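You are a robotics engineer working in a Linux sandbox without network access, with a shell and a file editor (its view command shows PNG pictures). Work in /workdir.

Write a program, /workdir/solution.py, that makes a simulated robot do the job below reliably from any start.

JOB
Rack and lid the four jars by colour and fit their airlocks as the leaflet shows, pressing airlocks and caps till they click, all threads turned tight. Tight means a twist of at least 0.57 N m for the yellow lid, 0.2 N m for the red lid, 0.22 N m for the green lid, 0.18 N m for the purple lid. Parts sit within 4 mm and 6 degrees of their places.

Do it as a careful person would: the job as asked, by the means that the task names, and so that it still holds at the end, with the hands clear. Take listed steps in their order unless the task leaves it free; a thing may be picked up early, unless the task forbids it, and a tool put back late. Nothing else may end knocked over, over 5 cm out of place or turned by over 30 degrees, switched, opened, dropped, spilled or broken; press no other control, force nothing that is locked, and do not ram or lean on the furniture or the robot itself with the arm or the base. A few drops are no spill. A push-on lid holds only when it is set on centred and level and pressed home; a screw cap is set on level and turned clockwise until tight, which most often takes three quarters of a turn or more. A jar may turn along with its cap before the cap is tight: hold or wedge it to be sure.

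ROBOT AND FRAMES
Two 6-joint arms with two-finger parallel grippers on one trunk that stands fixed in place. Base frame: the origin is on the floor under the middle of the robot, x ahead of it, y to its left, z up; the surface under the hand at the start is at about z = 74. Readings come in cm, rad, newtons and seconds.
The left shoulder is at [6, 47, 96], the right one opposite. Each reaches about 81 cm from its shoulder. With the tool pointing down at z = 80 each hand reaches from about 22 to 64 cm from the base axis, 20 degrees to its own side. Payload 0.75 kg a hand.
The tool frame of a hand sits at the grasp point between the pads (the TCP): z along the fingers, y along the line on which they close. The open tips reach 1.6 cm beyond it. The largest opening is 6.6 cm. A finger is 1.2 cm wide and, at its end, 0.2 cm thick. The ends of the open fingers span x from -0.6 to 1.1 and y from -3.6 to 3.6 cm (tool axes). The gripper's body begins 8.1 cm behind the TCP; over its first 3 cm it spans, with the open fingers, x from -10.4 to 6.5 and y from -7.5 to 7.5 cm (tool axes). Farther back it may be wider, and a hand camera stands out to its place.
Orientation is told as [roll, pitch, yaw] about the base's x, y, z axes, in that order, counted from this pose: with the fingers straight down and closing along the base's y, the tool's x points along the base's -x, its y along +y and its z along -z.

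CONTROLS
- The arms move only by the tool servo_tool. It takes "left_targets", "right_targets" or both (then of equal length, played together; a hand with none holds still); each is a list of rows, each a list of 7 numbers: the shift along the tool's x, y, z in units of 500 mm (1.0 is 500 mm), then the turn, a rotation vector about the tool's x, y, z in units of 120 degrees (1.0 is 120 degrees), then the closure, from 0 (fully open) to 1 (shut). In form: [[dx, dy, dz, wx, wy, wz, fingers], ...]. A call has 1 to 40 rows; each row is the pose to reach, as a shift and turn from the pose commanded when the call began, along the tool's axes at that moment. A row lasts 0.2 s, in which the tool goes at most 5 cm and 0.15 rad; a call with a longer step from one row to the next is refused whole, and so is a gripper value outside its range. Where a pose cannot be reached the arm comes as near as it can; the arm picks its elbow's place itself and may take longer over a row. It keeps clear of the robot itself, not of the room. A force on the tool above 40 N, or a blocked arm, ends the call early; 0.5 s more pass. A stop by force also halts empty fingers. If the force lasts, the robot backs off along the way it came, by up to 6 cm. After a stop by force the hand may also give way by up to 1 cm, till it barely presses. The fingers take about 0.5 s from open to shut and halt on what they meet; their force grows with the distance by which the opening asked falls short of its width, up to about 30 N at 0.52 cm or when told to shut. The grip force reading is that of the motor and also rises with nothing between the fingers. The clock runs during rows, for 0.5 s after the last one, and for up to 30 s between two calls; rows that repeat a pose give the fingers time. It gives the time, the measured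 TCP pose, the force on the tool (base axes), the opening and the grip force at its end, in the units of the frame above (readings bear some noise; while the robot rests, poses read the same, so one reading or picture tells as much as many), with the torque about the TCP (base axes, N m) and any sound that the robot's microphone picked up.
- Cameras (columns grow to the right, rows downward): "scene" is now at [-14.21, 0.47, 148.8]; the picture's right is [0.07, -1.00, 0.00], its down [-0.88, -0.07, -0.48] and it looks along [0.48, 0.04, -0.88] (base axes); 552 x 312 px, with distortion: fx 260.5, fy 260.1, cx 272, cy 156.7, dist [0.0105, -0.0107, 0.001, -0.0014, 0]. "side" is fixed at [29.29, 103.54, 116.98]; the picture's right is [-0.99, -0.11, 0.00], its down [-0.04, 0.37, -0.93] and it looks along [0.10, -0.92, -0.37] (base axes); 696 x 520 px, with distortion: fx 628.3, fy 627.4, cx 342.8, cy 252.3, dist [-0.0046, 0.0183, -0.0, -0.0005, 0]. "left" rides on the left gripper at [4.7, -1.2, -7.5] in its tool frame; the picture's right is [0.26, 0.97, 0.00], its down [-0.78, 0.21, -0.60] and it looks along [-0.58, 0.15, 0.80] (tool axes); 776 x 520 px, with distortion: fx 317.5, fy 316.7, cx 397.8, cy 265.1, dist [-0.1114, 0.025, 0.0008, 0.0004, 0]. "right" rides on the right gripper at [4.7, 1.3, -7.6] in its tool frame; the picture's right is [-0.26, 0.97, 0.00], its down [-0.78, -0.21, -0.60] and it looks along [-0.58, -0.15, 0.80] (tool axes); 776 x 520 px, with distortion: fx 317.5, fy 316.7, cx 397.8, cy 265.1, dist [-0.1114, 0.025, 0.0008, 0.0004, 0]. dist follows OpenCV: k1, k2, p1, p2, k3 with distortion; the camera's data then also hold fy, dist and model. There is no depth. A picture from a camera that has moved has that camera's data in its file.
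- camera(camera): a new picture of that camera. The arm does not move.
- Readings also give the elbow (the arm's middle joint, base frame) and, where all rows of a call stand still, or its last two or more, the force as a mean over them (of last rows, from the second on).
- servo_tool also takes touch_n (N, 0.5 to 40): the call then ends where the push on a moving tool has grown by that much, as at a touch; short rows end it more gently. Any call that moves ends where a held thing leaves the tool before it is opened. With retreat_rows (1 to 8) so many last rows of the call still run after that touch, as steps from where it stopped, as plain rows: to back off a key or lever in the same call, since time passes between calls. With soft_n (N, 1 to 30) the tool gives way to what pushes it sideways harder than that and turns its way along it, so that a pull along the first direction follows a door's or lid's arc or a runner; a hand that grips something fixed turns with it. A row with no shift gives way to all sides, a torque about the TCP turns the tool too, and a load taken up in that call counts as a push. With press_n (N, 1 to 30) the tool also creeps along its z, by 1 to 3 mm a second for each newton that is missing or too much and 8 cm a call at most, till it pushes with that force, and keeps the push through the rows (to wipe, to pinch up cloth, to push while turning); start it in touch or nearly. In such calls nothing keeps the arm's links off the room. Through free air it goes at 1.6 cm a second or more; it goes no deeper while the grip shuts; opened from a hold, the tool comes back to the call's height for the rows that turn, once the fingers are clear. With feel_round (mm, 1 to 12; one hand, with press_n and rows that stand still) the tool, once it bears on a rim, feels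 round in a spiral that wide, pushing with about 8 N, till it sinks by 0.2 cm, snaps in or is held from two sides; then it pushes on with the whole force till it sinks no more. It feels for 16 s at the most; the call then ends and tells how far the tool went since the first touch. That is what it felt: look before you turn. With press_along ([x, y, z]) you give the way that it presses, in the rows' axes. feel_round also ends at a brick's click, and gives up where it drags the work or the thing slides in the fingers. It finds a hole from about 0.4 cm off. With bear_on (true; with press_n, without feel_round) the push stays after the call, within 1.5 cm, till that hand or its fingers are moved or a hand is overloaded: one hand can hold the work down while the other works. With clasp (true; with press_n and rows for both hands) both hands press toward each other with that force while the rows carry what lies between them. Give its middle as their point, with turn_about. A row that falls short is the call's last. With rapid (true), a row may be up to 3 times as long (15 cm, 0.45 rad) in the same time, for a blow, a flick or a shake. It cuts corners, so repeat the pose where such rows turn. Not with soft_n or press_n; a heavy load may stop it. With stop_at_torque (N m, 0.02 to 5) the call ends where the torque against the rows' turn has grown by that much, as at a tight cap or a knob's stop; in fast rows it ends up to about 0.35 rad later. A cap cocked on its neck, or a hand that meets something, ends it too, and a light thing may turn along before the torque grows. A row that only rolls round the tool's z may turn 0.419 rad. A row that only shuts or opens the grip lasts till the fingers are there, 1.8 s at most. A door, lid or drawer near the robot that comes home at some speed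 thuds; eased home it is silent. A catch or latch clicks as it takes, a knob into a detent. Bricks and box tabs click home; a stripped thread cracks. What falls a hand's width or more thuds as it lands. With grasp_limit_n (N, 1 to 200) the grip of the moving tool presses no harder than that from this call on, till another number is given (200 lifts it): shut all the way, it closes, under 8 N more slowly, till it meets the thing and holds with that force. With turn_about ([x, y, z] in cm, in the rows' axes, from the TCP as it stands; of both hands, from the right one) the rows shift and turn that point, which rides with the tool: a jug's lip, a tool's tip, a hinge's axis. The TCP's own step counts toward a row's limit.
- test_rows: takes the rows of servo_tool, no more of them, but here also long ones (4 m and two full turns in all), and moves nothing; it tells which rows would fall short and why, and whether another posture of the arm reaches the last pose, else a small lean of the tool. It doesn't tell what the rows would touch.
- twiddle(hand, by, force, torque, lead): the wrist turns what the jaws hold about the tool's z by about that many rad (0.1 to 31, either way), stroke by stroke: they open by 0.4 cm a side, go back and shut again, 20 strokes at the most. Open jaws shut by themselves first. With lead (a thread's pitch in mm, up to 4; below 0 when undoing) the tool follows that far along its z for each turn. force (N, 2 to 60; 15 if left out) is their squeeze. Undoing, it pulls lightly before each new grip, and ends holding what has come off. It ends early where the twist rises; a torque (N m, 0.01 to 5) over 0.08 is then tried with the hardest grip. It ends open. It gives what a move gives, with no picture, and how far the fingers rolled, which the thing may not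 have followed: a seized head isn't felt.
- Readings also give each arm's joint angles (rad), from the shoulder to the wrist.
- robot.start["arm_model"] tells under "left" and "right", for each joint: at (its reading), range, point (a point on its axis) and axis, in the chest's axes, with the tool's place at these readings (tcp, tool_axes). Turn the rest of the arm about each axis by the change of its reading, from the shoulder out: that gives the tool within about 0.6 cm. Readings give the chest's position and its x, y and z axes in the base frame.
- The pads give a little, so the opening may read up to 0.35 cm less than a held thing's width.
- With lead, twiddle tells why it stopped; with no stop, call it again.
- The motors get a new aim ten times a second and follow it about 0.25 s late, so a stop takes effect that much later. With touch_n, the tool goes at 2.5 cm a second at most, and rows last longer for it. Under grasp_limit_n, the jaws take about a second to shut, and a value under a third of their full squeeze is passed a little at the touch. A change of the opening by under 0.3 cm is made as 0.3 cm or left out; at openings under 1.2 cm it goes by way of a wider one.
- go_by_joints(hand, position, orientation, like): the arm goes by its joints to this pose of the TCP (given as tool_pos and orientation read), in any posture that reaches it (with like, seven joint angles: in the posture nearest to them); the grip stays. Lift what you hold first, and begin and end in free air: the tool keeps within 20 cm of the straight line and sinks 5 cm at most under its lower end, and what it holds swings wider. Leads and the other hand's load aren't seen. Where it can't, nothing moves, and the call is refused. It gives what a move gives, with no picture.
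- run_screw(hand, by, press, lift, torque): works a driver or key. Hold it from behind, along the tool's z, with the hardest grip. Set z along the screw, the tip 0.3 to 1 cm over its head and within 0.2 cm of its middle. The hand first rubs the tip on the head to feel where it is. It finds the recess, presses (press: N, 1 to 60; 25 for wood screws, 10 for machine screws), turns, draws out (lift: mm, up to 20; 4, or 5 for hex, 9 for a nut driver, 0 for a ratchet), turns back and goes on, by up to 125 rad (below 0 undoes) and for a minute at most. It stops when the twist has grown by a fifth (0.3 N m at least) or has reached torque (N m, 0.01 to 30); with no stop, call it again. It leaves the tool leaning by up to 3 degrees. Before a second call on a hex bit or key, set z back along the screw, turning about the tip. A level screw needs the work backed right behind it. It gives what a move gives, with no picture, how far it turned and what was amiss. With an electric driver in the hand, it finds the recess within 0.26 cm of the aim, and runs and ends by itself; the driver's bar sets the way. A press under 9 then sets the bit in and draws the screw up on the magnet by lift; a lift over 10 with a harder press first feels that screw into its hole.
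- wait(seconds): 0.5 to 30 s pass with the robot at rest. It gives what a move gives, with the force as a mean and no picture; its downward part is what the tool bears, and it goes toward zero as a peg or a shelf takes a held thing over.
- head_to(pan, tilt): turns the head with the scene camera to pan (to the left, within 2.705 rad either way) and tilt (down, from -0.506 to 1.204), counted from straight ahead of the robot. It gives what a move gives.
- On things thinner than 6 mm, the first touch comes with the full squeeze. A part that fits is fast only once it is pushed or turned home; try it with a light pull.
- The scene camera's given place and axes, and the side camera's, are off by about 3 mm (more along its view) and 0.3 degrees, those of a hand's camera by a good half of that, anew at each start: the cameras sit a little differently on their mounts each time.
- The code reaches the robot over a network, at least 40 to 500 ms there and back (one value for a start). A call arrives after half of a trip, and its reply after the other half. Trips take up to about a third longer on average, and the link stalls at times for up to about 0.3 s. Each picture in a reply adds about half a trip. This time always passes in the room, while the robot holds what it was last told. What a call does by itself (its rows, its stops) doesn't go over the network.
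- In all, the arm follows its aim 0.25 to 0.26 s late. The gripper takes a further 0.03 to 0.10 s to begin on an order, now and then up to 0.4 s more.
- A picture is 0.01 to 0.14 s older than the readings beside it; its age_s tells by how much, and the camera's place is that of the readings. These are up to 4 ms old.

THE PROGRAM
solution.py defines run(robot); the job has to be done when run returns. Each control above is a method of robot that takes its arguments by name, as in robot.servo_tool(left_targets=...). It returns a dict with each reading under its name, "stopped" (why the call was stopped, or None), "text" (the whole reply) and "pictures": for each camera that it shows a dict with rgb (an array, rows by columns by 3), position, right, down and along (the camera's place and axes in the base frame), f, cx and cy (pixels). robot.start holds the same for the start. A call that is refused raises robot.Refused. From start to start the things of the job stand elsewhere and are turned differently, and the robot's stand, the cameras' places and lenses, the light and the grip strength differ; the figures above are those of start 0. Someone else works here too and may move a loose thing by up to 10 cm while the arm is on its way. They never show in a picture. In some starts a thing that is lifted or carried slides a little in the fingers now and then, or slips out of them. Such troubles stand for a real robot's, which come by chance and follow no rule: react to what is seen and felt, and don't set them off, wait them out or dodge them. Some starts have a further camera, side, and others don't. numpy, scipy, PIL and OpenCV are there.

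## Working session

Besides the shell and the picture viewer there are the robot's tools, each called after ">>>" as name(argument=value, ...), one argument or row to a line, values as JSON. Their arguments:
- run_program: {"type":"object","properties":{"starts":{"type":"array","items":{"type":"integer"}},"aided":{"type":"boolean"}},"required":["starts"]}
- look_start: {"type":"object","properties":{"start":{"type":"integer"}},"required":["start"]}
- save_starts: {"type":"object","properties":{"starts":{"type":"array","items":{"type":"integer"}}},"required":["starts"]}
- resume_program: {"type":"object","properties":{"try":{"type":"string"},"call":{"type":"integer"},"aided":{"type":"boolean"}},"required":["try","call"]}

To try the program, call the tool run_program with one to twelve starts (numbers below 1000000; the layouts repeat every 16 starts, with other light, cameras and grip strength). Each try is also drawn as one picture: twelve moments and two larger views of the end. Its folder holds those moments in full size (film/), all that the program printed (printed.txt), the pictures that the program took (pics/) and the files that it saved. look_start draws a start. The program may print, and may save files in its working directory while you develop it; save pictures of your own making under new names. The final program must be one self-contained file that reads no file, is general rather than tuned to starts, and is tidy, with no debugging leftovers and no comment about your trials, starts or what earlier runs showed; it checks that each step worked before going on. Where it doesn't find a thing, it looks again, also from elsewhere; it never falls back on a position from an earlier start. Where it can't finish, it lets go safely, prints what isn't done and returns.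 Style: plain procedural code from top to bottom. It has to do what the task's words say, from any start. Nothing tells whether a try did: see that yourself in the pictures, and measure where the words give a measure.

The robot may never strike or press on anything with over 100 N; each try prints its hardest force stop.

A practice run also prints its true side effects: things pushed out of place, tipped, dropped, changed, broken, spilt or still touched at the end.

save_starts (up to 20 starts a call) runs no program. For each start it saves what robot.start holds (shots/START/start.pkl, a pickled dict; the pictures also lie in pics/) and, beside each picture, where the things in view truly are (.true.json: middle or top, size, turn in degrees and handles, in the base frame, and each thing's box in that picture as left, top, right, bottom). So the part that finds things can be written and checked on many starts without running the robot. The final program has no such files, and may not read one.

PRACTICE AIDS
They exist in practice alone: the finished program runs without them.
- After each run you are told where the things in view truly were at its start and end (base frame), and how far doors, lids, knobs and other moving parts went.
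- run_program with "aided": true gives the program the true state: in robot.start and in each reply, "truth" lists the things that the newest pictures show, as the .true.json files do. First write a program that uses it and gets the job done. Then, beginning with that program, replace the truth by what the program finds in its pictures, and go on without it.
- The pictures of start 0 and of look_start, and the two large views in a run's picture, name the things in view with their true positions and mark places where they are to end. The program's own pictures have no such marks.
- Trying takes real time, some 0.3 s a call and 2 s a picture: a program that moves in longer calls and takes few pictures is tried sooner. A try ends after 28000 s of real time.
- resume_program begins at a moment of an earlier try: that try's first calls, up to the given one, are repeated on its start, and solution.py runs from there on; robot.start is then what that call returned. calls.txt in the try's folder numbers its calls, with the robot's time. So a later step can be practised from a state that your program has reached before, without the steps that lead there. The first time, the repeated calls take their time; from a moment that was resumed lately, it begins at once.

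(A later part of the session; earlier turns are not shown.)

```bash
cd /workdir && cat src/e_find.py; cat src/x_dev.py
```

```text
# ---------------------------------------------------------------- finding things

TABLE = {"outline": np.array([[19, -75], [95, -75], [95, 90], [19, 90]], np.float32), "leaflet": None}
FURNITURE = []
CARRIERS = ("rack", "board", "holder")
PARTS = ("jar", "lid", "airlock", "float", "cap")


def ground_grid(xs, ys, z):
    x, y = np.meshgrid(xs, ys, indexing="ij")
    return np.stack([x, y, np.full(x.shape, z)], -1)


def table_margin(points):
    """How far points lie inside the table's outline."""
    corners = TABLE["outline"]
    inward = unit(np.roll(corners, -1, 0) - corners)[:, ::-1] * [-1, 1]
    return ((points[..., None, :2] - corners) * inward).sum(-1).min(-1)


def wood_colour(view):
    """How warm wood looks in this picture, and the tint and the brightness of the pale table top."""
    points = ground_grid(np.arange(20, 90), np.arange(-70, 90), TABLE_Z)
    pixels = project(view, points)
    rgb = sample(view["rgb"], pixels)[in_sight(view, pixels) & (table_margin(points) > 2)]
    rgb = np.vstack([rgb[warmth_of(rgb) > 0.4], [215, 170, 110]])
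    red, blue = chroma(rgb)
    return np.median(red - blue), np.percentile(red + blue, 25), np.percentile(rgb[:, 1], 70)


def colour_map(view, colour):
    if colour not in view:
        if colour in ("wood", "pale wood", "clear"):
            (red, blue), (warmth, tint, pale) = chroma(view["rgb"]), wood_colour(view)
            view["wood"] = ramp(red - blue - warmth, -0.24, -0.12)
            view["pale wood"] = ramp(view["rgb"][..., 1] / pale, 0.68, 0.85) * view["wood"]
            view["clear"] = ((1 - view["wood"]) * ramp(view["rgb"][..., 1], 55, 75)
                             * ramp(-abs(red + blue - tint - 0.15), -0.4, -0.3) * ramp(red - blue, -0.4, -0.25))
        else:
            view[colour] = likeness(view["rgb"], colour)
    return view[colour].astype(np.float32)


def without_specks(mask, height, width):
    return cv2.morphologyEx(np.uint8(mask), cv2.MORPH_OPEN, np.ones((height, width)))


def without_gaps(mask, size):
    return cv2.morphologyEx(np.uint8(mask), cv2.MORPH_CLOSE, np.ones((size, size)))


def largest_patch(mask):
    _, labels, stats, _ = cv2.connectedComponentsWithStats(without_specks(mask, 3, 3))
    return labels == 1 + np.argmax(np.r_[stats[1:, 4], 0])


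def find_table(view):
    """Notes the table's outline and the leaflet that leans on it."""
    points = ground_grid(np.arange(19, 100, 0.5), np.arange(-80, 100, 0.5), TABLE_Z)
    pixels = project(view, points)
    wood = largest_patch((sample(colour_map(view, "wood"), pixels) > 0.6) & in_sight(view, pixels))
    if wood.sum() > 5000:
        TABLE["outline"] = cv2.convexHull(cv2.boxPoints(cv2.minAreaRect(np.float32(points[wood][:, :2]))))[:, 0]
    paper = without_gaps(sample(colour_map(view, "clear"), pixels) > 0.6, 3)
    paper = points[largest_patch(without_specks(paper, 1, 25) * (table_margin(points) > 3))]
    if len(paper) > 300:
        foot = paper[paper[:, 0] < paper[:, 0].min() + 5]
        low, high = foot.min(0), foot.max(0)
        FURNITURE.append(({"drums": [], "boxes": [([7, 0, 12], [7, (high[1] - low[1]) / 2 + 2, 16])]},
                          pose([low[0] - 0.7, (low[1] + high[1]) / 2, TABLE_Z], turn([0, 33 * DEG, 0]))))


def carrier_marks(kind):
    """Points on a rack or board with the colour that is there (weight 1) or is not (weight -1)."""
    if kind == "rack":
        return [([[x + side, -3.8, 1.8] for side in (-2, 0, 2)], colour, 1) for colour, x in SOCKET_X.items()]
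    half_x, half_y, top = SHAPES[kind]["boxes"][0][1]
    return [(np.vstack([np.linspace(a, b, 12)[1:-1] + 1.3 * weight * out
                        for a, b, out in rectangle_sides(-top * UP, half_x, half_y)]), "pale wood", weight)
            for weight in (1, -1)]


def find_carrier(view, thing, ys):
    """Looks for the rack or a board with its middle in this range of y."""
    middles = ground_grid(np.arange(26, 64, 0.8), ys, TABLE_Z + SHAPES[thing["kind"]]["half"]).reshape(-1, 1, 3)
    marks, tries = carrier_marks(thing["kind"]), []
    maps = {colour: cv2.GaussianBlur(colour_map(view, colour), (0, 0), 1.5) for _, colour, _ in marks}
    for yaw in np.arange(-126, -53, 3) * DEG:
        worth = sum(weight * sample(maps[colour], project(view, middles + points @ turn([0, 0, yaw]).T)).mean(1)
                    for points, colour, weight in marks) / sum(weight > 0 for _, _, weight in marks)
        tries.append((worth.max(), pose(middles[np.argmax(worth), 0], turn([0, 0, yaw]))))
    worth, frame = max(tries, key=lambda found: found[0])
    if worth > 0.25:
        set_thing(thing, frame, spread(0.8, 0.02, 0.001, 0.04))
        if thing["kind"] == "rack" or view["camera"] in HANDS:
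            correct_belief(view, [thing])


def support_heights(point, radius):
    """The heights of what lies under a disc about the point."""
    spots = point + radius * np.array([[0, 0, 0], [1, 0, 0], [-1, 0, 0], [0, 1, 0], [0, -1, 0]])
    heights = np.full(len(spots), TABLE_Z)
    for thing in known_things():
        for middle, half in SHAPES[thing["kind"]]["boxes"]:
            over = (abs(to_inner(thing["pose"], spots) - middle) < half)[:, :2].all(1)
            heights[over] = np.maximum(heights[over], TABLE_Z + SHAPES[thing["kind"]]["half"] + middle[2] + half[2])
    return heights


def leaning_axes(tilt, count):
    angle = np.linspace(0, 2 * np.pi, count, endpoint=False)
    return list(np.c_[np.sin(tilt) * np.cos(angle), np.sin(tilt) * np.sin(angle), np.full(count, np.cos(tilt))])


def resting_height(kind, axis):
    """How high a part's middle is over a flat support."""
    return max(radius * norm(axis[:2]) - min(low * axis[2], high * axis[2])
               for radius, low, high in SHAPES[kind]["drums"])


def resting_poses(view, kind, pixel):
    """Ways in which a part could rest so that the middle of its colour shows at this pixel."""
    axes = [UP] + leaning_axes(90 * DEG, 24 if SHAPES[kind]["half"] > 4 else 16)
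    axes += (leaning_axes(25 * DEG, 6) + [-UP]) * (kind in ("lid", "cap"))
    poses = []
    for x in SOCKET_X.values() if "jar" in kind else ():
        for axis, lift in [(UP, 0), (UP, 2.2)] + [(axis, 1) for axis in leaning_axes(22 * DEG, 8)]:
            middle = to_outer(THINGS["rack"]["pose"], [x, SOCKET_Y, lift - 0.8]) + 5.5 * axis
            colour = middle + COLOUR_MIDDLE[kind] * axis
            if norm(point_at_height(view, pixel, colour[2]) - colour) < 3:
                poses.append(pose(middle, turn_onto(UP, axis)))
    for axis in axes:
        lift = 1.8 if kind == "airlock" and axis[2] == 1 else resting_height(kind, axis)
        to_colour = COLOUR_MIDDLE[kind] * axis
        for level in TABLE_Z + np.array([0, 1, 3.6, 4]):
            middle = point_at_height(view, pixel, level + lift + to_colour[2]) - to_colour
            if abs(support_heights(middle, 0.8) - level).min() < 0.1 and (lift != 1.8 or level > 77):
                poses.append(pose(middle, turn_onto(UP, axis)))
    return poses


def coloured_outlines(view, kind, frame):
    """Convex outlines, in pixels, that together cover the part's colour."""
    circle = np.array(leaning_axes(90 * DEG, 16))
    if kind == "lidded jar":
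        return coloured_outlines(view, "jar", frame) + coloured_outlines(view, "lid", frame @ pose(LID_HEIGHT * UP))
    if kind == "jar":
        low, high = (project(view, to_outer(frame, 2.81 * circle + z * UP)) for z in (-0.3, 1.88))
        facing = (circle + np.roll(circle, 1, 0)) @ to_inner(frame, view["frame"][:3, 3]) / 2
        groups = [np.array([low[i - 1], low[i], high[i], high[i - 1]]) for i in range(16)
                  if facing[i] >= min(2.8, facing.max())]
    elif kind == "rack":
        groups = [project(view, to_outer(frame, [a for a, _, _ in rectangle_sides(np.array([x, -3.8, 1.8]), 2.9, 1.1)]))
                  for x in SOCKET_X.values()]
    else:
        groups = [project(view, to_outer(frame, np.vstack([radius * circle + z * UP for z in (low, high)])))
                  for radius, low, high in SHAPES[kind]["drums"]]
    return [cv2.convexHull(np.float32(np.clip(group, -3000, 3000)))[:, 0] for group in groups]


def painted(size, outlines):
    canvas = np.zeros(size, np.uint8)
    for outline in outlines:
        cv2.fillConvexPoly(canvas, np.int32(outline * 16), 1, shift=4)
    return canvas


def unexplained(view, thing):
    """From -1 to 1: where the picture has this part's colour, leaving out what is hidden or taken by others."""
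    outlines = [outline for other in known_things() if other is not thing
                for outline in coloured_outlines(view, other["kind"], other["pose"])]
    free = (view["hidden"] | cv2.dilate(painted(view["hidden"].shape, outlines), np.ones((3, 3)))) == 0
    if "on table" not in view:
        height, width = free.shape
        points = point_at_height(view, np.mgrid[1:height:4, 1:width:4][::-1].transpose(1, 2, 0), TABLE_Z)
        fine = (table_margin(points) > 1).ravel()
        for solid, frame in FURNITURE:
            fine &= ~blocks_sight(solid, frame, points.reshape(-1, 3), view["frame"][:3, 3], 0.3)
        view["on table"] = cv2.resize(np.uint8(fine.reshape(points.shape[:2])), (width, height))
    return (2 * colour_map(view, thing["colour"]) * view["on table"] - 1) * free


def slide_onto(view, signs, kind, frame, reach):
    """Slides a resting pose to where its colour best covers the signs. Returns the worth and that pose."""
    outlines = coloured_outlines(view, kind, frame)
    low, high = np.vstack(outlines).min(0), np.vstack(outlines).max(0)
    scale = min(1.0, 36 / (high - low).max())
    size, border = np.int32((high - low) * scale) + 9, int(reach * scale) + 2
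    inside = painted(size[::-1], [(outline - low) * scale + 4 for outline in outlines])
    rim = cv2.dilate(inside, np.ones((7, 7))) - cv2.dilate(inside, np.ones((3, 3)))
    window = cv2.warpAffine(signs, np.c_[np.eye(2) * scale, 4 + border - low * scale],
                            tuple(map(int, size + 2 * border)))
    worth = cv2.matchTemplate(window, np.float32(0.65 * inside / inside.sum() - 0.35 * rim / rim.sum()), cv2.TM_CCORR)
    _, best, _, spot = cv2.minMaxLoc(worth)
    pixel = project(view, frame[:3, 3]) + (np.array(spot) - border) / scale
    return best, pose(point_at_height(view, pixel, frame[2, 3]), frame[:3, :3])


def colour_patches(view, signs, kind):
    """Middle and extent, in pixels, of each patch of colour that is large enough to be this part."""
    speck = 2 if view["camera"] == "scene" else 4
    _, _, stats, middles = cv2.connectedComponentsWithStats(without_gaps(without_specks(signs > 0, speck, speck), 5))
    patches = []
    for (_, _, width, height, area), middle in sorted(zip(stats[1:], middles[1:]), key=lambda patch: -patch[0][4]):
        distance = norm(point_at_height(view, middle, TABLE_Z + 3) - view["frame"][:3, 3])
        if area * (distance / view["lens"][0]) ** 2 > (1.2 if kind == "float" or view["camera"] == "scene" else 3):
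            patches.append((middle, max(width, height), distance))
    return patches[:8]


def fit_alone(view, thing, frame, deviations, reaches=(7, 4, 3)):
    """A copy of the thing, moved from this pose onto the picture's edges, and rated."""
    trial, total = dict(thing, pose=frame), np.zeros(6)
    axes = np.kron(np.eye(2), carrier_pose(thing["on"])[:3, :3])
    for reach in reaches:
        edges = matched_edges(view, trial, reach)
        if edges:
            step = solve_edges(pose_slopes(edges, trial["pose"][:3, 3]), edges["offset"], edges["score"],
                               axes / deviations ** 2 @ axes.T, -total, reach / 2, 1.2)[0]
            total += step
            trial["pose"] = nudged(trial["pose"], step)
    return rate(view, trial)


def merit(fit):
    return fit["match"] * fit["share"] ** 0.3


def best_sighting(view, thing, signs, middle, extent):
    """The likeliest resting pose of the part at one patch of its colour, if any is convincing."""
    kind = thing["kind"]
    tries = sorted((slide_onto(view, signs, kind, frame, extent / 3) for frame in resting_poses(view, kind, middle)),
                   key=lambda found: -found[0] - 0.08 * (found[1][2, 2] > 0.99))
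    fits = [dict(fit_alone(view, thing, frame, spread(0.4, 0.2, 0.12, 0.12)), cover=worth)
            for worth, frame in tries[:8] if worth > 0.3]
    best = max(fits, default=None, key=lambda fit: merit(fit) + 0.5 * fit["cover"] + 0.06 * (fit["pose"][2, 2] > 0.99))
    return best if best and best["share"] > 0.5 and best["match"] > FIRST_MATCH[kind] else None


def missing_parts(kinds):
    return [thing for thing in THINGS.values() if thing["kind"] in kinds and not (thing["known"] or thing["on"])]


def is_lidded(thing):
    return any(other["on"] == thing["name"] and other["kind"] == "lid" for other in THINGS.values())


def find_parts(view):
    """Looks in a hand's picture for all the parts that are missing."""
    for kind, colour in dict.fromkeys((thing["kind"], thing["colour"]) for thing in missing_parts(PARTS)):
        barren = [np.full(2, -99)]
        for thing in [thing for thing in missing_parts([kind]) if thing["colour"] == colour]:
            signs, sought = unexplained(view, thing), dict(thing, kind="lidded jar" if is_lidded(thing) else kind)
            for middle, extent, distance in colour_patches(view, signs, kind):
                if distance < 48 and norm(np.array(barren) - middle).min() > 3:
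                    found = best_sighting(view, sought, signs, middle, extent)
                    if found:
                        accept_sighting(view, thing, found)
                        break
                    barren.append(middle)
            else:
                break


def accept_sighting(view, thing, found):
    for other in known_things():
        alike = other["kind"] == thing["kind"] and other["colour"] == thing["colour"] and other["on"] is None
        if alike and norm(other["pose"][:3, 3] - found["pose"][:3, 3]) < 1.3 * SHAPES[thing["kind"]]["radius"]:
            other["known"] = False
    frame, tilt = found["pose"], 0.15
    if thing["kind"] == "float" and frame[2, 2] > 0.9:
        frame, tilt = pose(frame[:3, 3]), 0.01
    set_thing(thing, frame, spread(0.6, 0.45, tilt, tilt))
    riders = [other for other in THINGS.values() if other["on"] == thing["name"]]
    for rider in riders:
        rider["known"] = True
    correct_belief(view, [thing] + riders)
    thing.update(way_up=float(frame[2, 2] > 0.9), fitted=False)
    check_way_up(view, rate(view, thing))


def flipped(thing):
    """The thing's pose end for end, about the middle of what shows best."""
    middle = {"jar": 0.79, "airlock": 1.7, "lid": -0.15}.get(thing["kind"], 0.0)
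    return thing["pose"] @ pose([0, 0, 2 * middle], np.diag([1.0, -1.0, -1.0]))


def way_up_evidence(view, thing):
    """Above 0 if the top is at the end believed.

    A float has a seam round its top, a jar's foot looks dark, and so does the inside of a lid's or cap's skirt.
    """
    eye = to_inner(thing["pose"], view["frame"][:3, 3])
    ends, sweep = (thing["pose"], flipped(thing)), [turn(angle * UP) for angle in np.linspace(-0.7, 0.7, 11)]
    if thing["kind"] == "float":
        near, end = unit(eye * [1, 1, 0]) * 1.06, np.sign(eye[2]) * UP
        arc = np.array([[way @ near + z * UP for z in np.linspace(1.1, 1.65, 12)] for way in sweep])
        pixels = np.array([project(view, to_outer(frame, arc)) for frame in ends])
        light = sample(view["rgb"], pixels)[..., 1:].mean((1, 3)) + 8
        banks = np.minimum(np.maximum.accumulate(light, 1), np.maximum.accumulate(light[:, ::-1], 1)[:, ::-1])
        seam = np.clip(25 * np.subtract(*(banks / light).max(1)), -1, 1) * (abs(thing["pose"][2, 2]) < 0.6)
        at_end, at_side = sample(view["rgb"], project(view, to_outer(thing["pose"], [1.7 * end, near])))[:, 2] + 8
        closed = np.clip(1.5 * np.log(at_end / at_side / (0.3 + 0.7 * abs(thing["pose"][2, 2]))), -0.6, 0.6)
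        return in_sight(view, pixels).all() * (seam + end[2] * closed * ramp(unit(eye - 1.7 * end) @ end, 0.35, 0.55))
    if thing["kind"] == "jar":
        upper = unit((unit(eye) + thing["pose"][2, :3]) * [1, 1, 0]) * 2.7
        arc = np.array([[way @ upper + z * UP for z in np.linspace(-5.7, -4.8, 10)] for way in sweep])
        pixels = np.array([project(view, to_outer(frame, arc)) for frame in ends])
        foot, beyond_mouth = np.median(sample(view["rgb"], pixels).mean(-1).min(-1), 1) + 8
        return in_sight(view, pixels).all() * np.clip(1.5 * np.log(beyond_mouth / foot), -1, 1)
    if thing["kind"] in ("lid", "cap"):
        radius, low, high = SHAPES[thing["kind"]]["drums"][0]
        far, level = -unit(eye * [1, 1, 0]), (high if eye[2] > 0 else low) * UP
        arc = np.array([[way @ far * out + level for out in radius - np.linspace(0.75, 0.08, 12)] for way in sweep])
        pixels = project(view, to_outer(thing["pose"], arc))
        light = np.log(sample(view["rgb"], pixels).mean(-1) + 8)
        rim_step = np.median((light[:, 4:] - light[:, :-4]).max(1))
        closed = np.clip(2 - rim_step / (0.14 if thing["kind"] == "lid" else 0.085), -2, 2)
        return in_sight(view, pixels).all() * np.sign(eye[2]) * closed * ramp(abs(unit(eye)[2]), 0.3, 0.55)
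    other_way = fit_alone(view, thing, flipped(thing), spread(0.2, 0.2, 0.05, 0.05), (4, 3))
    return np.clip(6 * (thing["match"] - other_way["match"]), -1, 1)


def check_way_up(view, thing):
    doubtful = thing["kind"] in ("lid", "float", "cap") or (thing["pose"][2, 2] < 0.6 and not is_lidded(thing))
    if doubtful and thing["share"] > 0.5 and thing["match"] > 0.55 * SURE_MATCH[thing["kind"]]:
        thing["way_up"] = min(thing["way_up"] + way_up_evidence(view, thing), 3.0)
        if thing["way_up"] < 0:
            thing.update(local=flipped(thing), way_up=-thing["way_up"])
            loosen(thing, spread(0.2, 0.1, 0.05, 0.05))
            refresh()


def rate(view, thing):
    """Notes which share of the thing's edges the picture can show, and how well those match."""
    edges = matched_edges(view, thing, 4)
    thing.update(share=edges["share"] if edges else 0.0, match=match_of(edges) if edges else 0.0)
    return thing


import os, pickle, time, types, traceback
np.set_printoptions(precision=2, suppress=True, linewidth=190)
DEV = {"calls": 0, "depth": 0, "t0": time.time(), "out": None}
def note(*a): print("%4d %4.0f" % (DEV["calls"], ROBOT.get("reading", {}).get("t", 0)) + " " * DEV["depth"], *a, file=DEV["out"], flush=True)
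def slim(r):
    return dict(r, pictures={c: dict(p, rgb=cv2.imencode(".jpg", p["rgb"], [cv2.IMWRITE_JPEG_QUALITY, 97, cv2.IMWRITE_JPEG_SAMPLING_FACTOR, cv2.IMWRITE_JPEG_SAMPLING_FACTOR_444])[1]) for c, p in r.get("pictures", {}).items()})
def state(cov=False): return dict(THINGS=THINGS, ARM=ARM, TABLE=TABLE, FURNITURE=FURNITURE, BELIEF=dict(errors=BELIEF["errors"], cov=BELIEF["cov"] if cov else np.diag(BELIEF["cov"]).copy()))
def record(*a): pickle.dump((DEV["calls"],) + a, DEV["log"]); DEV["log"].flush()
def logged(robot):
    def wrap(name):
        def call(**kw):
            assert ROBOT["reading"]["t"] < DEV.get("limit", 2600), "too long"
            r = getattr(robot, name)(**kw); DEV["calls"] += 1; record(name, kw, slim(r))
            if "truth" in r: DEV["truth"] = r["truth"]
            x = [l for l in r.get("text", "").split("\n") if "heard" in l]
            if r.get("stopped") or x: note("!!", r.get("stopped"), x, [r.get(h + "_ft_force") for h in HANDS])
            return r
        return call
    return types.SimpleNamespace(start=robot.start, Refused=robot.Refused, **{n: wrap(n) for n in ("servo_tool", "camera", "head_to", "wait")})
def vec(v): return "(" + ",".join("%.2f" % x for x in v) + ")"
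def tilt_of(f): return np.arccos(np.clip(f[2, 2], -1, 1)) / DEG
def tell(t):
    s = "%s%s t%.0f m%.2f s%.2f" % (t["name"], vec(t["pose"][:3, 3]), tilt_of(t["pose"]), t["match"], t["share"])
    T = DEV.get("truth", [])
    if T and THINGS["rack"]["known"]:
        off = THINGS["rack"]["pose"][:3, 3] - T[0]["centre"]
        c = [(norm(t["pose"][:3, 3] - off - x["centre"]), i) for i, x in enumerate(T) if x["name"].endswith(t["kind"]) and x["name"].startswith(t["colour"])]
        if c and min(c)[0] < 3: x = T[min(c)[1]]; s += " err%s T%d" % (vec(t["pose"][:3, 3] - off - x["centre"]), x["tilt"])
    return s
def short(a):
    if isinstance(a, dict):
        if "kind" in a: return tell(a)
        if "hold" in a: return "grasp %s g%d sl%.0f c%.1f o%.1f" % (a["hand"], a["index"][1], SLANTS[a["index"][2]] / DEG, a["cost"], a["opening"])
        if "pose" in a: return "@%s%s t%.0f" % (a.get("on"), vec(a["pose"][:3, 3]), tilt_of(a["pose"]))
        return ""
    if isinstance(a, np.ndarray): return vec(a[:3, 3]) if a.shape == (4, 4) else vec(a) if a.shape == (3,) else ""
    if isinstance(a, tuple): return " ".join(map(short, a))
    if isinstance(a, list): return ""
    return "%.2f" % a if isinstance(a, float) else str(a)
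def trace(name, before=True, after=True, save=False):
    f = globals()[name]
    def g(*a, **k):
        if save: record("checkpoint", name, state(True))
        if before: note(">" + name, short(a))
        focus = DEV.get("focus"); DEV["focus"] = next((x for x in a if isinstance(x, dict) and "kind" in x), focus); DEV["depth"] += 1
        try: r = f(*a, **k)
        finally: DEV["depth"] -= 1; DEV["focus"] = focus
        if after is True or (after == "fail" and not r): note("<" + name, "" if before else short(a), "=", short(r))
        return r
    globals()[name] = g
for n in ("fit_one", "screw_tight", "slide_rack"): trace(n, after=False, save=True)
for n in ("survey", "search", "enter", "set_aside"): trace(n)
for n in ("bring", "put", "tighten_with_both_hands"): trace(n, after=False)
for n in ("pick", "press_home", "sits_in", "float_is_in", "twist_felt", "twist_tight", "lose", "accept_sighting", "best_place", "best_grasp"): trace(n, before=False)
for n in ("travel", "go_to_see", "follow", "reach_round", "run_down"): trace(n, before=False, after="fail")
_look, _run, _shut, _refit = look, run, shut_on, refit
def look(hand, roughly=False):
    v = _look(hand, roughly); record("look", {k: v[k] for k in ("frame", "camera")}, state()); t = DEV.get("focus")
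    note("look", hand[0], tell(t) if t else "", "rack m%.2f" % THINGS["rack"]["match"], *(["in" + vec(t["local"][:3, 3])] if t and t["on"] in HANDS else []))
    return v
def shut_on(hand, thing, width):
    r = _shut(hand, thing, width); note("shut", r, ARM[hand]["opening"], ROBOT["reading"][hand + "_finger_force"]); return r
def refit(view, thing):
    m, p = thing["match"], thing["pose"]; _refit(view, thing)
    if thing["match"] != m: note("refit m%.2f" % m, vec(thing["pose"][:3, 3] - p[:3, 3]), tell(thing))
def restore(robot, path, call):
    f = open(path, "rb")
    while True:
        r = pickle.load(f)
        if r[0] == call and r[1] == "checkpoint": break
    s = r[3]; THINGS.update(s["THINGS"]); ARM.update(s["ARM"]); TABLE.update(s["TABLE"]); FURNITURE[:] = s["FURNITURE"]; BELIEF.update(s["BELIEF"]); DEV["calls"] = call
    ROBOT.update(robot=robot, heard=""); take_reading(robot.wait(seconds=0.5))
def run(robot):
    DEV.update(out=open("out.txt", "w"), log=open("log.pkl", "wb")); record("start", {}, slim(robot.start))
    try: globals().get("experiment", _run)(logged(robot))
    except Exception: note(traceback.format_exc()); print(traceback.format_exc()[-300:])
    note("END", [next_step(c) for c in COLOURS], "real %.0f cpu %.0f" % (time.time() - DEV["t0"], time.process_time()))
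    for t in known_things(): note("  ", tell(t), t["on"])
```

```bash
cd /workdir && cat src/h_look.py src/i_plan.py
```

```text
# ---------------------------------------------------------------- looking and searching

VIEW_ANGLES = ((28, 0), (35, 55), (35, -55), (8, 0))
IN_THE_FINGERS = np.array([0.25, 0.1, 0.25, 0.04, 0.1, 0.04])


def centred(hand, frame):
    """A round part in shut fingers lies midway between them and square to them."""
    local = inverse(ARM[hand]["tool"]) @ frame
    square = [0, 1, 0] if abs(local[1, 2]) > 0.7 else [1, 0, 1]
    axes = turn_onto(local[:3, 2], local[:3, 2] * square) @ local[:3, :3]
    return ARM[hand]["tool"] @ pose(local[:3, 3] * [1, 0, 1], axes)


def slid_poses(hand, frame):
    """Where a held part may be after it has slid or swung in the fingers."""
    tool, frame = ARM[hand]["tool"], centred(hand, frame)
    across, closing, along = tool[:3, :3].T
    swung = [turned_about(frame, to_outer(tool, [0.3, 0, 1]), angle * closing) for angle in np.linspace(-1, 1, 9)]
    shifts = [x * across + z * along for x in (-0.6, 0, 0.6) for z in (-0.7, -0.35, 0, 0.35, 0.7, 1.05)]
    return swung + [shifted(start, shift) for start in swung[3:6] for shift in shifts]


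def refit(view, thing):
    """Tries to find a thing near where it was believed, after a nudge or a slide in the fingers."""
    starts, doubt, reaches = [thing["pose"]], spread(0.6, 0.5, 0.15, 0.15), (22, 12, 6, 3)
    if thing["on"] in HANDS:
        starts, reaches = slid_poses(thing["on"], thing["pose"]), (14, 7, 3)
        doubt = IN_THE_FINGERS * [1, 0.5, 1, 1, 1, 1]
    elif thing["kind"] in CARRIERS:
        doubt = spread(1.0, 0.02, 0.001, 0.06)
    fits = sorted((fit_alone(view, thing, start, doubt, reaches) for start in starts), key=merit)
    best = max((fit_alone(view, thing, fit["pose"], doubt) for fit in fits[-4:]), key=merit)
    if best["match"] > max(SURE_MATCH[thing["kind"]], thing["match"] + 0.07) and best["share"] > 0.6 * thing["share"]:
        set_thing(thing, best["pose"], doubt / 2, thing["on"])
        correct_belief(view, [thing])
        rate(view, thing)


def lose(thing):
    """Gives up the belief about a thing and about all that it carries; only a screwed-on lid stays with its jar."""
    for other in known_things():
        if other["on"] == thing["name"] and other["kind"] == "lid" and other["fitted"]:
            other["known"] = False
        elif other["on"] == thing["name"]:
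            lose(other)
    thing.update(known=False, fitted=False, tight=False, on=None, local=thing["pose"])


def vouched_for(thing, things):
    """Whether something that is fitted on this thing is seen in its place."""
    return any(other["on"] == thing["name"] and other["fitted"]
               and ((other["share"] > 0.3 and other["match"] > 0.6) or vouched_for(other, things)) for other in things)


def look(hand, roughly=False):
    """Takes a picture with the hand's camera and brings the belief up to date with it."""
    view = take_view(hand)
    if roughly:
        align_roughly(view)
    BELIEF["cov"][SLOTS[hand], SLOTS[hand]] += np.diag((0.01 * ARM_SPREAD) ** 2)
    things = [thing for thing in known_things()
              if norm(thing["pose"][:3, 3] - view["frame"][:3, 3]) < 36 + SHAPES[thing["kind"]]["radius"]]
    for thing in things:
        if thing["kind"] in CARRIERS:
            loosen(thing, spread(0.02, 0, 0, 0.001))
        elif not thing["fitted"] or thing["on"] in HANDS:
            loosen(thing, spread(0.02, 0.02, 0.003, 0.003) * (2.5 if thing["on"] in HANDS else 1))
    correct_belief(view, things)
    for thing in things:
        rate(view, thing)
    for thing in things:
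        sure = SURE_MATCH[thing["kind"]]
        if (thing["fitted"] and thing["on"] not in HANDS) or vouched_for(thing, things):
            continue
        if thing["share"] > 0.25 and thing["match"] < sure + 0.15 * (thing["on"] in HANDS):
            refit(view, thing)
        if thing["kind"] == "rack" and thing["share"] > 0.3 and thing["match"] < 0.5 * sure:
            find_carrier(view, thing, thing["pose"][1, 3] + np.arange(-12, 12, 0.8))
        elif thing["kind"] not in CARRIERS and thing["on"] is None:
            check_way_up(view, thing)
            if thing["share"] > 0.55 and thing["match"] < 0.55 * sure:
                lose(thing)
    find_parts(view)
    return view


def nearer_hand(point):
    return min(HANDS, key=lambda hand: norm(point - SHOULDER[hand]))


def look_at(point, turn_of_view=0, distance=26):
    hand = nearer_hand(point)
    return go_to_see(hand, point, distance, *VIEW_ANGLES[turn_of_view % len(VIEW_ANGLES)]) and look(hand)


def overview(pan=0.1, tilt=1.0):
    for hand in HANDS:
        park(hand)
        ARM[hand]["closure"] = 0.0
    take_reading(ROBOT["robot"].head_to(pan=pan, tilt=tilt))
    return take_view("scene")


def search(kinds):
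    """Looks closely wherever the head's picture shows a missing part's colour, then all over the table."""
    scene = overview()
    holder, rack = THINGS["holder"]["pose"], THINGS["rack"]["pose"]
    sweep = [to_outer(holder, [x, 12, 1]) for x in (-5, 6)] + [to_outer(rack, [x, 3, 2]) for x in (-10, 10)]
    grid = ground_grid(np.arange(30, 75, 14), np.arange(-60, 80, 17), TABLE_Z + 2).reshape(-1, 3)
    visits = []
    while missing_parts(kinds) and len(visits) < 40:
        missing = missing_parts(kinds)
        hints = [point_at_height(scene, middle, TABLE_Z + (6 if thing["kind"] == "jar" else 2)) for thing in missing
                 for middle, _, _ in colour_patches(scene, unexplained(scene, thing), thing["kind"])[:3]]
        board = THINGS["board" if missing[0]["colour"] in COLOURS else "holder"]
        home = (missing[0] if missing[0]["pose"][2, 3] else board)["pose"]
        spots = [(point, 0) for point in hints] + [(home[:3, 3], 0.9)]
        spots += [(point, 1 + norm(point - home[:3, 3]) / 60) for point in sweep]
        spots += [(point, 1.3 + norm(point - home[:3, 3]) / 60) for point in grid[table_margin(grid) > 3]]
        counts = [sum(norm(point - visit) < 5 for visit in visits) for point, _ in spots]
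        choice = int(np.argmin([0.7 * count + delay for count, (_, delay) in zip(counts, spots)]))
        visits.append(spots[choice][0])
        look_at(visits[-1], counts[choice] + 3 * (choice > len(hints)))
    return not missing_parts(kinds)


def survey():
    """Finds the table and the rack, learns both arms' errors from views of the rack, and finds all parts."""
    for kind in CARRIERS:
        add_thing(kind, kind, "wood")
    for kind, colour in (("lid", None), ("jar", None), ("float", "blue"), ("airlock", "clear"), ("cap", "white")):
        for number, own in enumerate(COLOURS):
            add_thing(f"{kind} {number + 1}" if colour else f"{own} {kind}", kind, colour or own)
    rack = THINGS["rack"]
    for pan, tilt in ((0.1, 1.0), (0.4, 0.9), (-0.3, 0.9)):
        scene = overview(pan, tilt)
        find_carrier(scene, rack, np.arange(-30, 40, 0.8))
        if rack["known"]:
            break
    else:
        return False
    find_table(scene)
    for name, side in (("board", 1), ("holder", -1)):
        find_carrier(scene, THINGS[name], rack["pose"][1, 3] + side * np.arange(20, 50, 0.8))
    for hand, side, board in (("right", 1, THINGS["holder"]), ("left", -1, THINGS["board"])):
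        for slant, swing in ((25, 0), (35, 55), (15, -55)):
            go_to_see(hand, to_outer(rack["pose"], [6 * side, 0, 2]), 28, slant, swing)
            look(hand, roughly=True)
        for depth, slant, swing in ((-5, 20, 0), (11, 20, 25 * side)) if board["known"] else ():
            go_to_see(hand, to_outer(board["pose"], [3 * side, depth, 2]), 29, slant, swing)
            look(hand)
    if missing_parts(PARTS):
        search(PARTS)
    return True


def make_sure_of(thing):
    """Looks at a lying part from other sides till it is clear which end is its top."""
    for turn_of_view in (1, 2, 0, 3):
        if thing["known"] and thing["pose"][2, 2] < 0.6 and thing["way_up"] < 0.9:
            look_at(thing["pose"][:3, 3], turn_of_view, 23)


# ---------------------------------------------------------------- choosing grasps
# A grip is a height on the part's axis, how far beyond the TCP that point lies, the width there,
# and 1 if the fingers close on the part's ends instead of its sides.
# A hold is the tool's pose in the part's frame; it may be spun freely about the part's axis.
# A place has the pose of the part in it and, unless it is flat ground, the thing whose mouth takes the part.

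GRIPS = {"jar": [(4.6, 1.0, 4.4, 0), (1.6, 0.6, 5.6, 0)], "lidded jar": [(5.35, 1.0, 5.2, 0), (1.6, 0.6, 5.6, 0)],
         "lid": [(0.15, 1.05, 5.2, 0), (-0.4, 1.05, 5.2, 0)], "cap": [(0.3, 1.15, 3.8, 0), (-0.3, 1.2, 3.8, 0)],
         "airlock": [(2.8, 0.9, 3.2, 0), (1.0, 0.9, 3.2, 0), (-3.3, 1.15, 0.8, 0)],
         "float": [(0.6, 1.1, 2.15, 0), (-1.1, 1.1, 2.15, 0), (0.0, 1.3, 3.4, 1)]}
LOWEST_TIPS = {"jar": 3.0, "lid": -1.2, "airlock": -1.0, "float": -0.5, "cap": -1.0}
SLANTS = np.array([-135, -120, -105, -90, -70, -50, -30, -15, 0, 15, 25, 35, 45, 55, 70, 90, 105, 120, 135]) * DEG
SPINS = np.array([pose(0, turn(angle * UP)) for angle in np.arange(24) * 15 * DEG])
SEAT_DEPTH = {"jar": 2.6, "lid": 0.75, "airlock": 2.4, "float": 1.2, "cap": 0.93}
DETOUR = 12.0
ON_ITS_SIDE = {"jar": 4, "lid": 25, "airlock": 4, "float": 4, "cap": 25}


def mouth_of(place):
    return to_outer(THINGS[place["on"]]["pose"], place["mouth"])


def seat_in(parent, kind, colour=None):
    mouth = [SOCKET_X[colour], SOCKET_Y, 1.8] if kind == "jar" else SHAPES[parent["kind"]]["half"] * UP
    place = {"on": parent["name"], "mouth": mouth}
    return dict(place, pose=pose(mouth_of(place) + (SHAPES[kind]["half"] - SEAT_DEPTH[kind]) * UP))


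def part_on(parent, kind):
    return next((thing for thing in known_things() if thing["on"] == parent["name"] and thing["kind"] == kind), None)


def with_riders(thing):
    return [other["name"] for other in known_things() if thing["name"] in (other["name"], other["on"])]


def grips_of(thing):
    return GRIPS["lidded jar" if is_lidded(thing) else thing["kind"]]


def grasp_costs(hand, tools, opening, ignore):
    """How awkward and how cramped the hand is at each pose."""
    cost = posture_cost(hand, tools) + (tools[..., 2, 1] / 0.35) ** 2 + 4 * ramp(tools[..., 2, 2], -0.9, -0.4) ** 2
    cost[(tools[..., 2, 2] > -0.45) | (abs(tools[..., 2, 1]) > 0.6)] = np.inf
    fine = np.isfinite(cost)
    if fine.any():
        balls = hand_balls(opening)
        room, room_above = (clearance(pose(rise * UP) @ tools[fine], balls, ignore) for rise in (0, 0.8))
        liftable = np.isfinite(posture_cost(hand, pose(4 * UP) @ tools[fine]))
        cramped = 3 * ramp(-room_above, -0.9, 0) ** 2 + 4 * ramp(-room, -0.4, 0) ** 2
        touching = 100 * ramp(-room, -0.05, 0.35) ** 0.5
        cost[fine] += np.where((room > -0.35) & liftable, cramped + touching, np.inf)
    return cost


def sight_cost(hand, kind, holds):
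    """How badly the hand's camera sees a part held like this go into its seat."""
    cameras = holds @ ARM[hand]["mount"]
    line = unit(-(SHAPES[kind]["half"] + 0.5) * UP - cameras[..., :3, 3])
    off_middle = np.arccos((line * cameras[..., :3, 2]).sum(-1)) / DEG
    slant = np.arctan2(-holds[..., 2, 0], -holds[..., 2, 2]) / DEG
    cost = ((slant - (20 if kind == "jar" else 28)) / 14) ** 2
    cost += (kind != "jar") * (np.maximum(off_middle - 36, 0) / 3) ** 2
    tips = holds[..., 2, :] @ [0.3, 0, 1.7, 1]
    return np.where((slant > -12) & (slant < 66) & (tips > LOWEST_TIPS[kind]), cost, np.inf)


def costs_at(place, hand, thing, holds, opening):
    """For each hold, the least cost of the hand with the part in this place, and the tool's pose for it."""
    tools = place["pose"] @ SPINS @ holds[:, None]
    cost = grasp_costs(hand, tools, opening, with_riders(thing) + [place["on"]])
    if "mouth" in place:
        cost += sight_cost(hand, thing["kind"], holds)[:, None]
    return cost.min(1), tools[np.arange(len(holds)), cost.argmin(1)]


def holds_for(grip, aside):
    height, beyond, _, by_ends = grip
    offset = pose([aside * by_ends - 0.3, aside * (1 - by_ends), -beyond])
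    across = turn([90 * DEG * by_ends, 0, 0])
    return np.array([pose(height * UP, across @ pointing(0, slant)) @ offset for slant in SLANTS])


def all_costs_at(place, thing, gap=0.8, aside=0.0):
    """costs_at for each hand, grip and slant."""
    found = [[costs_at(place, hand, thing, holds_for(grip, aside), min(grip[2] + 2 * gap, FULL_OPENING))
              for grip in grips_of(thing)] for hand in HANDS]
    cost, tools = (np.array([[pair[i] for pair in row] for row in found]) for i in (0, 1))
    if thing["kind"] == "jar" and place["pose"][2, 2] < 0.8:
        cost[:, 0] = np.inf
    if thing["kind"] == "airlock":
        cost[:, 2, abs(SLANTS) < 65 * DEG] = np.inf
    if thing["kind"] in ("lid", "cap"):
        cost[:, 1, abs(SLANTS) < 95 * DEG] = np.inf
    return cost, tools


def free_spots(thing):
    """A few roomy, flat spots: handy for the left arm, for the right one, and for both."""
    grid = ground_grid(np.arange(28, 60, 1.5), np.arange(-60, 70, 1.5), TABLE_Z).reshape(-1, 3)
    grid = grid[table_margin(grid) > 8]
    size = max(SHAPES[thing["kind"]]["half"], SHAPES[thing["kind"]]["radius"])
    for board in known_things():
        if board["kind"] in ("board", "holder"):
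            grid[(abs(to_inner(board["pose"], grid)[:, :2]) < np.array([11.7, 12.9]) - size - 1).all(1), 2] += 1
    circle, ignore = np.array(leaning_axes(90 * DEG, 16)), with_riders(thing)
    clear = [room_around(grid[:, None] + radius * circle + 0.9 * UP, 0, ignore) > 0.8
             for radius in np.arange(0, size + 6, 1.0)]
    room = np.cumprod(clear, 0).sum(0) - 1 - size
    left, right = (norm((grid - SHOULDER[hand])[:, :2]) for hand in HANDS)
    spots = []
    for cost in [abs(left - 38) + 0.15 * right, abs(right - 38) + 0.15 * left] + [np.maximum(left, right)] * 3:
        cost = np.where(room >= 1, cost - 2.5 * room, np.inf)
        for spot in spots:
            cost[norm(grid - spot) < 5] = np.inf
        if np.isfinite(cost.min()):
            spots.append(grid[np.argmin(cost)])
    return spots


def stopovers(thing, goal):
    """Places where the part can be put down to be taken anew; a lid or cap stands on edge only to be turned over."""
    kind = thing["kind"]
    upset = any(other["kind"] == kind and other["pose"][2, 2] < 0.5 for other in known_things())
    axes = [UP] * (kind != "airlock") + leaning_axes(90 * DEG, 8) * (upset or kind not in ("lid", "cap"))
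    places = [{"on": None, "pose": pose(spot + resting_height(kind, axis) * UP, turn_onto(UP, axis))}
              for spot in free_spots(thing) for axis in axes]
    if kind == "airlock":
        lids = [lid for lid in known_things() if lid["tight"] and lid["name"] != goal["on"]]
        places += [seat_in(lid, kind) for lid in lids if (part_on(lid, kind) or thing) is thing]
    return places


def routes_to(thing, goal):
    """The stopovers with the cost from each on to the goal, and the cost to the goal from each grasp."""
    places = stopovers(thing, goal)
    direct = onward = all_costs_at(goal, thing, 0.5)[0]
    costs = [all_costs_at(place, thing)[0] for place in places]
    for _ in range(3):
        for place, cost in zip(places, costs):
            place["onward"] = DETOUR + ON_ITS_SIDE[thing["kind"]] * (place["pose"][2, 2] < 0.5) + (cost + onward).min()
        onward = np.min([direct] + [place["onward"] + cost for place, cost in zip(places, costs)], 0)
    return places, onward


def best_grasp(thing, onward):
    """The best way to take a part. In a tight spot the fingers open less, and one passes closer than the other."""
    options = []
    tight = [(0.5, aside, spin, 8) for aside in (-0.28, 0.28) for spin in (-5, 0, 5)]
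    for gap, aside, spin, extra in [(1.0, 0, 0, 0), (0.55, 0, 0, 2), (0.55, 0, 7.5, 2)] + tight:
        place = {"on": None, "pose": thing["pose"] @ pose(0, turn(spin * DEG * UP))}
        cost, tools = all_costs_at(place, thing, gap, aside)
        cost = cost + extra + onward + thing.get("failures", 0)
        index = np.unravel_index(np.argmin(cost), cost.shape)
        width = grips_of(thing)[index[1]][2]
        options.append({"cost": cost[index], "index": index, "hand": HANDS[index[0]], "width": width,
                        "opening": min(width + 2 * gap, FULL_OPENING), "hold": inverse(thing["pose"]) @ tools[index]})
        if cost[index] < 8:
            break
    return min(options, key=lambda option: option["cost"])


def best_place(hand, thing, goal, places):
    """Where to take the held part, as it really sits in the fingers, and the tool's pose there."""
    options = []
    for place in [goal] + places:
        cost, tools = costs_at(place, hand, thing, inverse(thing["local"])[None], ARM[hand]["opening"] + 1)
        options.append((cost[0] + place.get("onward", 0), place, tools[0]))
    return min(options, key=lambda option: option[0])
```

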